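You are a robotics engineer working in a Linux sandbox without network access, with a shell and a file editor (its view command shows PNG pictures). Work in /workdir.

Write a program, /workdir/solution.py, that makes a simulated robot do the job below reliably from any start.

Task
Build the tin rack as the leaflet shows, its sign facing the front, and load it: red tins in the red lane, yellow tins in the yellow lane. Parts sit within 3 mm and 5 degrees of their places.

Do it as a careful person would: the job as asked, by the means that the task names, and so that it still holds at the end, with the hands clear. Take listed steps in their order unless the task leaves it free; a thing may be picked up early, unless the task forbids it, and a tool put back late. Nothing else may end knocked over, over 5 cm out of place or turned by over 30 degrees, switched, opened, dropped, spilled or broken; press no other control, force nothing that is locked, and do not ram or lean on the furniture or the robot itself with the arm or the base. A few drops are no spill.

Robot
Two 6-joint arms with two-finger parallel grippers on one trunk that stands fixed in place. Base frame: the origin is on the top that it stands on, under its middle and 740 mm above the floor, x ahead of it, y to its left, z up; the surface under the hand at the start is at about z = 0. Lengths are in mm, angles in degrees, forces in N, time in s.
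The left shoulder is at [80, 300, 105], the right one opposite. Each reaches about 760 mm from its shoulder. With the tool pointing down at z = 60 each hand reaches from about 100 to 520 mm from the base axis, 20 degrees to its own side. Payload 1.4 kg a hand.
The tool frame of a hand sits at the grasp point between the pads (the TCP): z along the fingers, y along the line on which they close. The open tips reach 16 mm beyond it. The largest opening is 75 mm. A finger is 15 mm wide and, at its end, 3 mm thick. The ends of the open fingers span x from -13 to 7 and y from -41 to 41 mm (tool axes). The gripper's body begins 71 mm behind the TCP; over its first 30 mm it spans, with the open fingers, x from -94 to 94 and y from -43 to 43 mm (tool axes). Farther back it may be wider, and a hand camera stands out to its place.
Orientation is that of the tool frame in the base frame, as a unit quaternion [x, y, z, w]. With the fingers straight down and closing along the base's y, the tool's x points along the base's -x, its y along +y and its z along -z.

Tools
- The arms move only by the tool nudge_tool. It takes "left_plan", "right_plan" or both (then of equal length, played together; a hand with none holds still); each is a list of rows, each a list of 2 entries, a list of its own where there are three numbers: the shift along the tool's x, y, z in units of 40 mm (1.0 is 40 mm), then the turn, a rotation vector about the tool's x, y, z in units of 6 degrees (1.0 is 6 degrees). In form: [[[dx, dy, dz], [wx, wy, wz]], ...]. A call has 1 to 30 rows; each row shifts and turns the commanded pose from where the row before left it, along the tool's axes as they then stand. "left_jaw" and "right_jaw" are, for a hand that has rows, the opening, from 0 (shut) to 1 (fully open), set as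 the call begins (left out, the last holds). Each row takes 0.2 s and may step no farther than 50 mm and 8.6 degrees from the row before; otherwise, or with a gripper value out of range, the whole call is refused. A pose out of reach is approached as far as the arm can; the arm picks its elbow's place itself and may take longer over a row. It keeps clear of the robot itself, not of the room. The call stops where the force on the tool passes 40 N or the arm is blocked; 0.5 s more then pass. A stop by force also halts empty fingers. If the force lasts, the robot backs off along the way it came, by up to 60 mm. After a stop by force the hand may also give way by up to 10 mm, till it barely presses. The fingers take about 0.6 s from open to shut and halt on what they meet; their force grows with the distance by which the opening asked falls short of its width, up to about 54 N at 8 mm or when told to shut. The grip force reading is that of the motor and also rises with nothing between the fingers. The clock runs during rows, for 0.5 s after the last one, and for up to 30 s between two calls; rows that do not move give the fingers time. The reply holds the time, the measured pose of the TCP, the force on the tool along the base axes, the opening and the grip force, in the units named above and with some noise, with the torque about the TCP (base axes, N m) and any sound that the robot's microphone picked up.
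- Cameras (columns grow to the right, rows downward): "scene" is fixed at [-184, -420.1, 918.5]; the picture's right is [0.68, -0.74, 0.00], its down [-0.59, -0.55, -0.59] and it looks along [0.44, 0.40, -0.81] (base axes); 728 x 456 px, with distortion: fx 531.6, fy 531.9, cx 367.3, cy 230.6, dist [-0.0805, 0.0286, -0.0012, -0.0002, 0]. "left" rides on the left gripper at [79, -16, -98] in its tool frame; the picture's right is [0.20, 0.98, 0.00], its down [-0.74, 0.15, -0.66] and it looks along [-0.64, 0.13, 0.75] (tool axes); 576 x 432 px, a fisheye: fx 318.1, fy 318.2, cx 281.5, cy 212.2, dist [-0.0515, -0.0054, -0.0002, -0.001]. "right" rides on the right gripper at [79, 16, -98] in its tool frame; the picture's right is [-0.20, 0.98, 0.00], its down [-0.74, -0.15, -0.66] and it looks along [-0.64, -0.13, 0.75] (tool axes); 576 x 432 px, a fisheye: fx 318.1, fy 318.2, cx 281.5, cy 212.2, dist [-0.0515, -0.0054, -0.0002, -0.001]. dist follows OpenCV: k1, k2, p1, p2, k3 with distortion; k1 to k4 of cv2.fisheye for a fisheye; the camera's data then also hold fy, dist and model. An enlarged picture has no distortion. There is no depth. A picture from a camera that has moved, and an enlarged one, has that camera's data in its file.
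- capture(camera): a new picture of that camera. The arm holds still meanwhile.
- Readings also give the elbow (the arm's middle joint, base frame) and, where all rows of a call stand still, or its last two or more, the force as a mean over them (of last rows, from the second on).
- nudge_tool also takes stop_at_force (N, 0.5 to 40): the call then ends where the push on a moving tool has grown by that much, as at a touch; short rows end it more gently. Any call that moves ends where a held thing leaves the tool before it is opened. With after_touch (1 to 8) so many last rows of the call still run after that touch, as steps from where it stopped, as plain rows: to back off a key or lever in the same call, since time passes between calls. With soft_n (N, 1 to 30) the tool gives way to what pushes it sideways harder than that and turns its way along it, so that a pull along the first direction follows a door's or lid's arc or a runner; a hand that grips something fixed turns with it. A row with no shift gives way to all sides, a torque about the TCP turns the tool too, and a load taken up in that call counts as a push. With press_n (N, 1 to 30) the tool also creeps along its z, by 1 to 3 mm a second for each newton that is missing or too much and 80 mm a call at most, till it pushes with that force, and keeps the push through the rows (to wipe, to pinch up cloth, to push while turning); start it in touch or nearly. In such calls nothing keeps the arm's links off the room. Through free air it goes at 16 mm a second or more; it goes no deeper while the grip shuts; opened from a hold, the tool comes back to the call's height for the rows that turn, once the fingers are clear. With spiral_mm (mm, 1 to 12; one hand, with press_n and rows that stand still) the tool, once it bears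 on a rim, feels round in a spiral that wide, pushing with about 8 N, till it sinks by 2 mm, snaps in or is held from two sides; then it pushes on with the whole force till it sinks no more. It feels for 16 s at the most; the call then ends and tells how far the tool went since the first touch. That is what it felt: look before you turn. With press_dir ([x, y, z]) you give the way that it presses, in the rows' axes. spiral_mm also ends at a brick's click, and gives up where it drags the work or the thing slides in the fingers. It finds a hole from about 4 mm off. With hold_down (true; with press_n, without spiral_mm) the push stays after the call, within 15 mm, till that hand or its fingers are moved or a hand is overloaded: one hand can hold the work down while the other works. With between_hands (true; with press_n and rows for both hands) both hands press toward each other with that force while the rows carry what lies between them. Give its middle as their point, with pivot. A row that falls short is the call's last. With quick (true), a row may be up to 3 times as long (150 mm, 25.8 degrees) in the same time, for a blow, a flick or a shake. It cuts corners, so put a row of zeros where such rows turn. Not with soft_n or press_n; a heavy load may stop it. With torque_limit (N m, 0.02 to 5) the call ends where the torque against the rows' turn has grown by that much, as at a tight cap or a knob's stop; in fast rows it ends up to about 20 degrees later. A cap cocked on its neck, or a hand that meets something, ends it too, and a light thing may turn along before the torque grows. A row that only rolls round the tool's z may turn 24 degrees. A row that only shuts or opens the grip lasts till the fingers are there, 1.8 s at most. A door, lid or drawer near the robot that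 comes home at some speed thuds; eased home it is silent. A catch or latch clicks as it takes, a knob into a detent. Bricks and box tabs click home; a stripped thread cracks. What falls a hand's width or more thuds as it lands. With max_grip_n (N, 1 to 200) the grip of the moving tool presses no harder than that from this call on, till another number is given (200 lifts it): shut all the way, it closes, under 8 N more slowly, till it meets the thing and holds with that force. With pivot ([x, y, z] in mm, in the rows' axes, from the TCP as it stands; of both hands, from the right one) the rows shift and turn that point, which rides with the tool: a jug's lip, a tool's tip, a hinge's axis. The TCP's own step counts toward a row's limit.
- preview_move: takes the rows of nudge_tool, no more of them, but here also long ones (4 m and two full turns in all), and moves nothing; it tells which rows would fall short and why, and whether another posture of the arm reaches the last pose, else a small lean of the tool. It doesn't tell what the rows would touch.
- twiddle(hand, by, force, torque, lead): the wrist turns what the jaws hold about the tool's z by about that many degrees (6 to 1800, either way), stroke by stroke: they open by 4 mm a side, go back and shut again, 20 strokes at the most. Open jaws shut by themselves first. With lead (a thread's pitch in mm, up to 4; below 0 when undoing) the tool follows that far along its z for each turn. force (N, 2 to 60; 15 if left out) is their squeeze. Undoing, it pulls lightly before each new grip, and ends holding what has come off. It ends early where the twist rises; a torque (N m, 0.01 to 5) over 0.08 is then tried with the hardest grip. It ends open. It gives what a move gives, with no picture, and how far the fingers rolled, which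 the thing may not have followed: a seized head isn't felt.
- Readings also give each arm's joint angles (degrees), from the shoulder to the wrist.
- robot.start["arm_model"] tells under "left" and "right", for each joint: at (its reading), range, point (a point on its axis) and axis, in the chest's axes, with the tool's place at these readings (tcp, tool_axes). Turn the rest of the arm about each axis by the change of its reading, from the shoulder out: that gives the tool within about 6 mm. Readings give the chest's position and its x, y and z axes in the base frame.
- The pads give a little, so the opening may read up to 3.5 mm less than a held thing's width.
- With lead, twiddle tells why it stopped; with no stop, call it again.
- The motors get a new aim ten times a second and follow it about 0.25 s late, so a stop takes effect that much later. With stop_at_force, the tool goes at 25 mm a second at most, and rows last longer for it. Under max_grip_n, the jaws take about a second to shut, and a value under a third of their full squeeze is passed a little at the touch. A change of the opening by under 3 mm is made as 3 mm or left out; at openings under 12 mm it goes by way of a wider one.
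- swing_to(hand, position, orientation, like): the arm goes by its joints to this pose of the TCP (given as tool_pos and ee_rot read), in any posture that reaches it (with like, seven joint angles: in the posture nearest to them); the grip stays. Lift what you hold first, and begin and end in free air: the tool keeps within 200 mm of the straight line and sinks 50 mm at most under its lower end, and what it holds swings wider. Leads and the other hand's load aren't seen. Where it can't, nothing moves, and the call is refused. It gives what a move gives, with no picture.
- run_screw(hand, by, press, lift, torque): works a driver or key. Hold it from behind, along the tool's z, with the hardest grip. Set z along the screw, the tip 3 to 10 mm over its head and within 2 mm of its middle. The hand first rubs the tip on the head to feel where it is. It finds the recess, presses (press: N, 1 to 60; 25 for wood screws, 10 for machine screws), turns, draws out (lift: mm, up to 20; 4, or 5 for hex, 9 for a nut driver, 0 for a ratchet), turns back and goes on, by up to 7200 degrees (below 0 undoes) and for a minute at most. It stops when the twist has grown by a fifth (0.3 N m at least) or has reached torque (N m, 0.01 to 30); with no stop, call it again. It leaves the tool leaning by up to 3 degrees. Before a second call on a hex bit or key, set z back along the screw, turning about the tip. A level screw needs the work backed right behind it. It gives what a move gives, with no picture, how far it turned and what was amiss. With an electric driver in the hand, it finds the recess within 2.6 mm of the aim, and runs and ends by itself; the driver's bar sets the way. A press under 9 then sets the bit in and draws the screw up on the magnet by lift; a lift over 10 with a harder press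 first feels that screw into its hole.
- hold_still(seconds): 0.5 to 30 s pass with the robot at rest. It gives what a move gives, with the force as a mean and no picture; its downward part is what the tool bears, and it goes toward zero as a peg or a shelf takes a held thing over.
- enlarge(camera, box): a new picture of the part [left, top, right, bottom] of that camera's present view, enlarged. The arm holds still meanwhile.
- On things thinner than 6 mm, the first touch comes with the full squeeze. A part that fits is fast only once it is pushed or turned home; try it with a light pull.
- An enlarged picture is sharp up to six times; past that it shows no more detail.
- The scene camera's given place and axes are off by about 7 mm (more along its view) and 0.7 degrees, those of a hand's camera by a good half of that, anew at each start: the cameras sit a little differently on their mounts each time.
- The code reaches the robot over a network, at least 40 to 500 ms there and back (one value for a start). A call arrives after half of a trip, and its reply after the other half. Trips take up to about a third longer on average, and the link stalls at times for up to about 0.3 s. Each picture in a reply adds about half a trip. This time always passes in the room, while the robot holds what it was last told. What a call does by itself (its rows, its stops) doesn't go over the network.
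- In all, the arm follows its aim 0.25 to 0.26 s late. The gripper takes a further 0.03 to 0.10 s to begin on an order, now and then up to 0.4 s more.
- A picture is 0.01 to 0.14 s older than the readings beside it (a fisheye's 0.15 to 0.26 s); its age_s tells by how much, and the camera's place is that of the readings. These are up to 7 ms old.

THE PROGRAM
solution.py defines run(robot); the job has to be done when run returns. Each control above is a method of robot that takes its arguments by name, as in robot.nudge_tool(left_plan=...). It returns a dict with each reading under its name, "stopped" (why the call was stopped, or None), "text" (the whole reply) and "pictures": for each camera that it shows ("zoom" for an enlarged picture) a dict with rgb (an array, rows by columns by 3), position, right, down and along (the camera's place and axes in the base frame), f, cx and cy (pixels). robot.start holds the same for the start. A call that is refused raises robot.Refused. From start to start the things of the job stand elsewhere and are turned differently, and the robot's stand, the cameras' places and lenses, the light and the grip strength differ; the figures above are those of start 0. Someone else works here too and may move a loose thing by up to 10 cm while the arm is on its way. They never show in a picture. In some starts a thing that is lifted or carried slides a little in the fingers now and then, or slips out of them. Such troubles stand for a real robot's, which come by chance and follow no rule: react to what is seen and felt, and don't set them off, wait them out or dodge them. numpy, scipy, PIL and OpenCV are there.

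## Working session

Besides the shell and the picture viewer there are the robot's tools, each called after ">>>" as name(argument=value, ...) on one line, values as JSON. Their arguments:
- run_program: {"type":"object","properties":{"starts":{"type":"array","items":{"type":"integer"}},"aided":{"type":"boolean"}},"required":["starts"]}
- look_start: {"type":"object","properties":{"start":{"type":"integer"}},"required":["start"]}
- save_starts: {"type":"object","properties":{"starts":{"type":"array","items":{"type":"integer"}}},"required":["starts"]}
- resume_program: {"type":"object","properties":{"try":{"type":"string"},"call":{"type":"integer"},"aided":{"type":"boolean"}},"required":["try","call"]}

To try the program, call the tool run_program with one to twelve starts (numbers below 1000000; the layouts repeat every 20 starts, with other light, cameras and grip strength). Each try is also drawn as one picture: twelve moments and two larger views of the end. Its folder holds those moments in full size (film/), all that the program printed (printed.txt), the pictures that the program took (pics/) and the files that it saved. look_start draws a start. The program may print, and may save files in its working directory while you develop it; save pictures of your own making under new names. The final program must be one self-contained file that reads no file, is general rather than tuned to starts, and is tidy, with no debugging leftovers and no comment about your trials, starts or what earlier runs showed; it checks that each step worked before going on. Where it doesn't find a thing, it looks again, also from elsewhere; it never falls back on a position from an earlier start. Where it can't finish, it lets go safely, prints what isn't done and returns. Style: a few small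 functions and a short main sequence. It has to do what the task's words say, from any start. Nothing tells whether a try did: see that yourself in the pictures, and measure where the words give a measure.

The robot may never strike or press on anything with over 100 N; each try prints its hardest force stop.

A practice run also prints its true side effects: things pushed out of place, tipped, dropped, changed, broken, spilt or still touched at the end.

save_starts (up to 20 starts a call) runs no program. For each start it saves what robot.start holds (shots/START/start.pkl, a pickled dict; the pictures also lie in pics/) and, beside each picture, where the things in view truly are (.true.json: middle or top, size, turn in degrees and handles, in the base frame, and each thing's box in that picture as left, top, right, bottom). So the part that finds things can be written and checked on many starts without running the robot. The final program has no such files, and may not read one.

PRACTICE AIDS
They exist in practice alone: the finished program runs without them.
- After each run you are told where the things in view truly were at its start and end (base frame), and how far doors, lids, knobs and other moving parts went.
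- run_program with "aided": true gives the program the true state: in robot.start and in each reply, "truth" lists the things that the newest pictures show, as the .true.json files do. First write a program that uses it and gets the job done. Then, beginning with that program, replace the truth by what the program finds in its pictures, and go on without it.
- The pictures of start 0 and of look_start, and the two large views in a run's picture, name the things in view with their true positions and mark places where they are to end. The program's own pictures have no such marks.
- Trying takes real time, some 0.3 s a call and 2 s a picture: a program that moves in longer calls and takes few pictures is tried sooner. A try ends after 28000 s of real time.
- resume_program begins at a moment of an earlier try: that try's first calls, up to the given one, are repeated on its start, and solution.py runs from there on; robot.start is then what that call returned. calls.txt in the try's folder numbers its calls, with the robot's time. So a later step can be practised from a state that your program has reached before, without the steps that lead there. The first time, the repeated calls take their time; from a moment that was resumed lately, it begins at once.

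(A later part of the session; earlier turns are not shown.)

```bash
cd /workdir; cat cfg.txt; ls; wc -l src/*
```

```text
{'resume':('032_start71','0m1'),'until':2}
build.py
bundle.py
cadfit.py
cal1.pkl
cfg.txt
col.pkl
core.py
corr0.npy
dev.py
devlib.py
devrun.py
dry.py
dryall.sh
exp5.py
exp6.py
exp7.py
exp_cad.py
exp_fric.py
exp_r.py
exp_rep.py
exp_survey.py
exp_wall.py
fit0.py
kin0.py
lg.sh
mont.py
pics
plan_test.py
rect.py
refit.py
runs
shots
sm.sh
solution.py
src
src_v1
src_v2
src_v3
src_v4
start0
t1.py
t10.py
t11.py
t12.py
t13.py
t14.py
t15.py
t16.py
t17.py
t18.py
t19.py
t2.py
t20.py
t21.py
t22.py
t23.py
t24.py
t3.py
t4.py
t5.py
t6.py
t7.py
t8.py
t9.py
tins.pkl
v
zoomfit.py
  105 src/a_geom.py
  186 src/b_shapes.py
  199 src/c_vision.py
  120 src/d_world.py
  190 src/e_arm.py
  123 src/f_plan.py
  168 src/g_look.py
  297 src/h_grip.py
  194 src/i_job.py
 1582 total
```

```bash
cd /workdir; cat runs/035_start71/log.txt | cut -c1-260 | head -120
```

```text
== checkpoint 0 call 82 real 0 {}
MISHAP resumed
== checkpoint 0m1 call 82 real 0 {}
#83 150s l 3 {'left_jaw': 0.9} p [318.5  -8.9 109.6] f [-0.  0. -4.] q [  56   23   80   75   90 -113] g 66.7  
#84 152s l 3  p [319.3  -8.6 141.2] f [-2.  1. -0.] q [  56   23   73   82   91 -113] g 66.7  
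#86 158s l 25  p [335.7 298.3 173.4] f [ 4. -0.  2.] q [-1 10 83 86 87 -1] g 66.7  
#88 161s r 9 {'right_jaw': 1.0} p [267.2 -90.8 247.4] f [ 2. -0.  1.] q [24 -6 90 79 65 66] g 75.0  
  o001 r base       0.31/0.19/742 d [ 2.56 -0.58  6.58 -3.95  3.78 -0.93] s [3.72 4.36 8.55 3.06 3.01 3.03] 0.6s
  o001 r base       0.41/0.24/754 d [  4.15 -17.79  -0.61   4.95  -0.64  -0.59] s [8.82 9.11 8.56 3.06 3.01 5.02] 0.5s
  o001 r base       0.48/0.17/775 d [ 0.44  1.32  8.38 -1.18 -0.55 -0.74] s [8.34 8.8  2.99 0.58 0.28 4.03] 0.4s
  o001 r base       0.53/0.14/778 d [-1.16 -1.17  4.44  0.43  0.4  -0.65] s [8.34 8.8  2.99 0.58 0.28 4.03] 0.4s
  o001 r base       0.33/0.20/656 d [  3.4  -18.48   0.5   -0.1    0.02   1.25] s [8.81 8.34 3.04 0.28 0.58 4.03] 0.4s
  o001 r base       0.26/0.18/758 d [ -0.94 -15.13  -0.94  -0.13   0.2   -2.36] s [8.79 8.34 2.93 0.28 0.58 4.03] 0.4s
  o001 r base       0.78/0.36/790 d [-0.71 -7.52  0.21  7.82  0.38  0.92] s [10.27 10.62  8.54  5.03  5.01  5.02] 0.5s
  o001 r base       0.98/0.90/778 d [ 0.84 -4.    1.61 -7.92 -0.21  0.91] s [10.27 10.62  8.54  5.03  5.01  5.02] 0.2s
  o001 r base       0.34/0.24/726 d [-22.96  -4.63   5.03  -0.38  -0.75   1.1 ] s [10.63 10.27  8.56  5.01  5.03  5.02] 0.5s
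  o001 r base       0.35/0.26/765 d [18.9  -5.54 -1.11  0.58  8.82  1.14] s [10.61 10.27  8.52  5.01  5.03  5.02] 0.5s
turn 1.0 -90 [200.   -20.45  75.  ] [330.    49.55  -2.  ] left
#91 171s r 9  p [ 336.4 -297.3  172.3] f [-3.  0. -1.] q [ 0 10 83 85 89 -1] g 75.0  
#93 175s l 11 {'left_jaw': 0.9} p [304.5   2.9 110.2] f [-2.  2. -1.] q [42 36 63 86 82 52] g 66.7  
  o002 l base       0.99/0.99/518 d [-0.54 -1.21  1.43  0.26 -0.17 -0.02] s [3.47 4.1  3.91 0.68 0.55 0.73] 0.1s
#95 177s l 5  p [303.5  -2.5  71.3] f [ 0. -0.  0.] q [42 37 70 78 82 53] g 66.7  
  o003 l base       1.00/0.99/481 d [ 0.09 -0.34  0.15 -0.01  0.07 -0.04] s [1.42 1.14 1.42 0.22 0.3  0.17] 0.1s
#97 179s l 3  p [298.3  -0.8  49.4] f [-0.  1.  0.] q [43 37 75 74 82 53] g 66.7  
#98 181s l 3 {'left_jaw': 0.0} p [298.9  -0.9  49.6] f [1. 1. 1.] q [43 37 75 73 81 53] g 44.6  
#99 184s l 8  p [293.   -8.6 159.5] f [-0. -0.  0.] q [42 30 61 87 77 53] g 0.0 stopped in row 8 (left hand): the held thing left the tool; the commanded pose is now the measured one stopped in row 8 (left hand): the held thing left the tool; the commanded pos
SYNC stopped in row 8 (left hand): the held thing left the tool; the commanded pose is now the measured one [-42.67  31.2   61.11  87.   -13.98  53.48] [-0.35  0.89 -0.02 -0.28 -0.58  0.28] [-42.44  30.07  60.97  86.88 -12.58  53.05]
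MISHAP stopped in row 8 (left hand): the held thing left the tool; the commanded pose is now the measured one
== checkpoint 0m2 call 99 real 53 {'nudg': 30, 'prev': 8, 'capt': 7}
#100 186s l 3 {'left_jaw': 0.9} p [292.8  -8.7 159.5] f [ 0. -0.  0.] q [42 30 61 87 77 53] g 66.9  
#102 189s l 11  p [333.9 294.9 170.2] f [ 3. -1.  0.] q [ 0  9 84 85 88  0] g 66.9  
#104 192s r 9 {'right_jaw': 1.0} p [241.5 -99.8 249.7] f [ 2. -0.  1.] q [ 24 -10  93  81  64  64] g 75.0  
  o004 r base       0.36/0.27/693 d [  1.52   2.37 -13.34  -0.36  -4.05   1.62] s [3.52 3.9  8.5  3.05 3.01 3.03] 0.5s
  o004 r base       0.45/0.35/720 d [ 18.75  -5.25 -17.66   0.22  -0.59   0.96] s [8.74 8.9  8.5  3.05 3.01 5.02] 0.5s
  o004 r base       0.48/0.22/794 d [ 1.89 -2.14  7.38 -1.03 -0.49 -0.08] s [8.32 8.66 2.78 0.53 0.26 4.02] 0.4s
  o004 r base       0.60/0.24/800 d [-0.27  4.6   8.17  0.99  0.48  2.15] s [8.32 8.66 2.78 0.53 0.26 4.02] 0.4s
  o004 r base       0.33/0.18/743 d [22.67 -0.28 -3.8   0.17 -0.72  2.1 ] s [8.67 8.32 2.83 0.26 0.53 4.02] 0.4s
  o004 r base       0.29/0.24/756 d [ -9.99 -11.11  -6.2   -0.39   1.07   0.47] s [8.66 8.32 2.73 0.26 0.53 4.02] 0.4s
  o004 r base       0.76/0.34/804 d [ 0.3  -7.76  1.51  6.66  0.86  1.76] s [10.25 10.51  8.47  5.03  5.01  5.02] 0.5s
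  o004 r base       0.99/0.96/804 d [-0.23 -1.31  1.78 -7.57 -0.31  1.85] s [10.25 10.51  8.47  5.03  5.01  5.02] 0.2s
  o004 r base       0.38/0.24/718 d [25.76 -3.93  7.27 -0.39 -3.86  2.34] s [10.52 10.25  8.48  5.01  5.03  5.02] 0.5s
  o004 r base       0.33/0.25/764 d [-3.1  -5.07  3.12  0.38  7.08  1.74] s [10.51 10.25  8.45  5.01  5.03  5.02] 0.5s
turn -0.6 -90 [200.   -15.96  55.  ] [330.    54.04  -2.  ] left
#107 202s r 9  p [ 334.7 -296.7  170.6] f [-2.  1. -2.] q [ 0  9 84 85 89 -1] g 75.0  
#109 205s l 12 {'left_jaw': 0.9} p [311.4 -11.3 108. ] f [-2.  3. -2.] q [42 38 60 85 81 54] g 66.9  
  o005 l base       1.00/1.00/502 d [-0.71 -1.16  1.09  0.08 -0.16 -0.05] s [3.29 3.71 3.71 0.6  0.52 0.72] 0.1s
#111 208s l 5  p [303.4  -9.   71.7] f [1. 0. 0.] q [43 39 68 79 81 54] g 66.9  
  o006 l base       1.00/0.97/487 d [ 0.01 -0.36  0.07  0.02  0.08  0.  ] s [1.44 1.12 1.39 0.22 0.3  0.18] 0.1s
#113 210s l 3  p [299.2 -13.1  49.7] f [-0. -0.  1.] q [44 39 72 74 81 55] g 66.9  
#114 211s l 3 {'left_jaw': 0.0} p [299.4 -12.3  49.6] f [ 1. -1. -0.] q [44 39 72 74 81 55] g 44.6  
#115 213s l 6  p [300.9 -13.3  92.5] f [ -2.   2. -18.] q [44 39 63 84 81 55] g 44.6  
#116 216s l 7  p [297.7 -14.1  85. ] f [  4.  -4. -14.] q [47 34 69 78 88 58] g 44.6  
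base [304.51 -16.12  50.91   0.57   0.26 -78.32] [-0.07 -0.69  0.79 -0.32  0.17  0.11]
#117 218s l 6  p [193.  -10.6  87.8] f [  2.  -3. -14.] q [59 19 92 71 88 70] g 44.6  
base [199.63 -13.64  54.12   0.41   0.04 -78.23] [-0.06 -0.55  0.42 -0.25 -0.07  0.14]
#118 220s l 6  p [192.5  -8.6  90.5] f [ -1.   1. -16.] q [59 19 91 72 88 66] g 44.6  
base [199.12 -11.76  56.81   0.39   0.   -82.14] [-0.11 -0.03 -0.04 -0.45 -0.31  0.2 ]
#119 222s l 6  p [194.4 -10.8  89.8] f [ -2.   3. -17.] q [59 20 89 72 88 62] g 44.6  
base [200.96 -14.12  56.11   0.38  -0.02 -86.95] [-0.21  0.06 -0.03 -0.65 -0.55  0.22]
#120 224s l 6  p [220.2   3.   87.7] f [ -4.   5. -17.] q [54 21 88 72 87 54] g 44.6  
base [226.72  -0.12  53.97  -0.14   0.03 -89.71] [-0.48  0.19 -0.46 -0.4  -0.47  0.27]
#121 226s l 6  p [324.   54.2  90.7] f [ -4.   4. -17.] q [38 29 77 76 88 37] g 44.6  
base [331.08  52.35  57.21   0.02  -0.42 -89.94] [-0.46  0.13 -0.08 -0.51 -0.45  0.18]
#122 228s l 5  p [323.8  54.3  35.5] f [  1.  -0. -13.] q [38 30 87 64 88 37] g 44.6  
base [330.91  52.46   2.05   0.11  -0.5  -90.28] [-0.46  0.13 -0.08 -0.51 -0.45  0.18]
#123 229s l 3 {'left_jaw': 0.7} p [323.7  51.1  35.6] f [ 0. -0.  1.] q [38 30 87 63 87 37] g 54.5  
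#124 231s l 5  p [323.3  48.6  87.4] f [-1.  1. -2.] q [38 29 77 74 86 37] g 54.5  
#126 234s l 8 {'left_jaw': 1.0} p [288.3 121.  227.5] f [ 2. -1.  1.] q [16 -1 90 81 62 56] g 74.5  
  o007 l base       0.99/0.93/789 d [ 0.69  3.32 -2.1  -0.5   0.   -0.11] s [8.29 8.62 2.44 0.52 0.25 4.02] 0.2s
home? True [ -10.37 -481.41   -7.79   -3.7    -0.94    6.91] 490.7 -5.7
#129 237s l 8  p [332.3 296.2 167.5] f [-3. -0. -1.] q [ 0  9 85 85 88 -1] g 74.5  
#131 240s r 8 {'right_jaw': 1.0} p [ 299.9 -305.   143.5] f [2. 0. 0.] q [  8   0 101  80 113  43] g 75.0  
  o008 r ramp       0.99/0.94/170 d [-0.43  2.16  2.72  2.32  0.78  1.06] s [5.07 4.36 4.44 2.01 3.05 3.03] 0.1s
  o008 r ramp       0.83/0.57/163 d [-0.07 -1.98  2.46 -2.4  -0.55  0.77] s [5.15 4.37 4.36 2.02 3.05 3.03] 0.2s
NOTE ends 1 [10.45 -1.45  0.18]
grip ramp 0.75 [12.    0.   25.77] [ 0.26  0.   -0.97] [0. 1. 0.] [-40.    5.5  16.    0.    0.   90. ] right
watch 2.21 [ 10.35  -5.66 100.2   66.76 -38.88 -75.34]
#134 246s l 14 {'left_jaw': 1.0} p [374.5 284.6 187.7] f [1. 0. 0.] q [-10  -6 100  67  51 -75] g 74.5  
#136 249s r 9 {'right_jaw': 0.7} p [ 320.  -382.7   93.8] f [ 2. -0.  1.] q [-17  -3 114  56  85 -25] g 55.9  
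  o009 r ramp       1.00/1.00/108 d [-2.19  0.21 -0.94  0.22  0.61 -0.85] s [3.05 2.72 1.87 0.53 0.9  0.95] 0.1s
#138 251s r 5  p [ 329.5 -380.    55.6] f [ 0. -1.  2.] q [-16   0 119  47  85 -24] g 55.9  
  o010 r ramp       0.99/0.41/111 d [ 0.28  1.54 -0.41  0.09 -0.02  0.23] s [1.85 0.99 1.44 0.45 0.55 0.2 ] 0.2s
#140 253s r 3  p [ 336.4 -380.2   35.1] f [ 0. -1.  0.] q [-16   3 121  42  85 -24] g 55.9  
#141 255s r 3 {'right_jaw': 0.0} p [ 336.3 -380.2   34.7] f [-1.  0. -0.] q [-16   3 121  42  85 -24] g 33.4  
#142 257s r 6  p [ 335.1 -380.8   82.1] f [-0.  0. -3.] q [-16   1 113  54  85 -24] g 33.4  
#144 262s r 20  p [352.1  92.8  79.1] f [-1. -1. -1.] q [ 54  55  34  82 102  51] g 33.4  
  o011 l base       0.97/0.87/528 d [ 1.37 -2.58 -1.79 -0.37  0.14 -0.17] s [2.2  3.05 1.98 0.52 0.24 0.42] 0.1s
  o012 r base       1.00/1.00/401 d [-0.18 -3.77  2.51  0.12  0.24 -0.39] s [2.81 2.75 3.16 0.4  0.49 0.45] 0.1s
  o013 l ramp       0.97/0.90/163 d [ 1.97  0.22 -0.42  0.27  0.11 -0.07] s [2.26 0.71 2.27 0.71 1.66 0.75] 0.1s
  o014 r ramp       0.95/0.10/78 d [-0.11  0.02  0.05 -0.09  0.02  0.06] s [0.3  0.46 0.33 0.36 0.3  0.52] 0.1s
#147 266s r 5  p [346.7  87.8  52.7] f [3. 4. 0.] q [ 54  50  48  74 103  52] g 33.4  
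hover 4.17 [-0.16  0.49  0.11 -0.11 -0.59  0.39]
#148 267s r 5  p [344.1  89.6  55. ] f [3. 6. 0.] q [ 54  50  48  74 102  53] g 33.4  
hover 1.42 [ 0.09  0.22  0.07  0.11 -0.35 -0.33]
#149 269s r 5  p [344.8  90.1  58.5] f [1. 3. 0.] q [ 54  50  47  74 102  52] g 33.4  
hover 0.65 [-0.06  0.18 -0.64  0.52  0.04 -0.05]
  o015 l base       0.99/0.98/556 d [ 0.16 -0.15 -0.13 -0.02  0.04 -0.05] s [0.63 0.49 0.26 0.09 0.08 0.15] 0.1s
  o016 r base       1.00/0.97/411 d [ 0.35  1.23  0.86  0.04  0.13 -0.24] s [1.84 1.55 2.17 0.31 0.4  0.24] 0.1s
  o017 l ramp       0.81/0.69/162 d [-0.03  0.02  0.15 -0.1  -0.17 -0.01] s [1.05 0.49 1.05 0.36 0.76 0.52] 0.1s
  o018 r ramp       0.99/0.62/77 d [-0.19 -0.08 -0.22 -0.07  0.12  0.08] s [0.32 0.42 0.33 0.31 0.34 0.49] 0.1s
change 1.4
#152 272s r 5  p [346.6  90.5  59. ] f [1. 4. 1.] q [ 54  50  47  74 102  52] g 33.4  
hover 1.18 [-0.03  0.37 -1.02  0.6   0.09  0.01]
#153 274s r 5  p [345.9  87.8  52.8] f [ 3.  4. -0.] q [ 54  50  49  73 102  52] g 33.4  
hover 2.81 [-0.09 -0.15  1.32 -0.82 -0.07  0.26]
#154 276s r 5  p [345.5  89.9  56.2] f [-1. -1. -2.] q [ 54  50  48  73 102  52] g 33.4  
hover 0.73 [ 0.09 -0.13  0.53 -0.41 -0.08  0.01]
entry (0, 0) [-0.45  0.18  4.84 -0.02 -0.08  0.08] lean -0.0
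#155 278s r 5  p [346.8  90.   48.7] f [2. 4. 0.] q [ 54  49  50  71 102  52] g 33.4  
lag 2.2 2.2 1.9
#156 279s r 2  p [346.4  90.2  48.2] f [ 1.  2. -0.] q [ 54  49  50  71 102  52] g 33.4  
#157 280s r 2  p [346.3  90.   46.6] f [1. 1. 0.] q [ 54  49  51  71 102  52] g 33.4  
felt [ 0.28  0.37  0.36  0.22  0.03 -0.  ] 0.5
  o019 l base       0.97/0.91/539 d [ 0.11 -0.04 -0.03 -0.01 -0.    0.04] s [0.78 0.69 0.23 0.08 0.07 0.25] 0.1s
  o020 r base       0.99/0.94/389 d [-0.45 -0.22 -0.15 -0.01  0.01 -0.04] s [1.73 1.35 1.94 0.28 0.38 0.19] 0.1s
  o021 l ramp       0.99/0.95/111 d [ 0.04  0.11  0.07 -0.01 -0.26  0.01] s [1.05 0.31 1.03 0.29 0.72 0.13] 0.1s
  o022 r ramp       0.99/0.62/77 d [-0.21 -0.03 -0.08 -0.04  0.15 -0.  ] s [0.29 0.15 0.27 0.25 0.21 0.09] 0.0s
seen [ 0.16  0.04  0.17  0.08  0.02 -0.08] 0.2
#160 283s r 3 {'right_jaw': 0.6} p [346.3  91.3  49.2] f [-2. -2. -2.] q [ 54  49  50  71 102  52] g 44.4  
#161 285s r 5  p [333.   93.  107.2] f [-2. -3. -2.] q [ 55  50  36  84 102  54] g 44.4  
```

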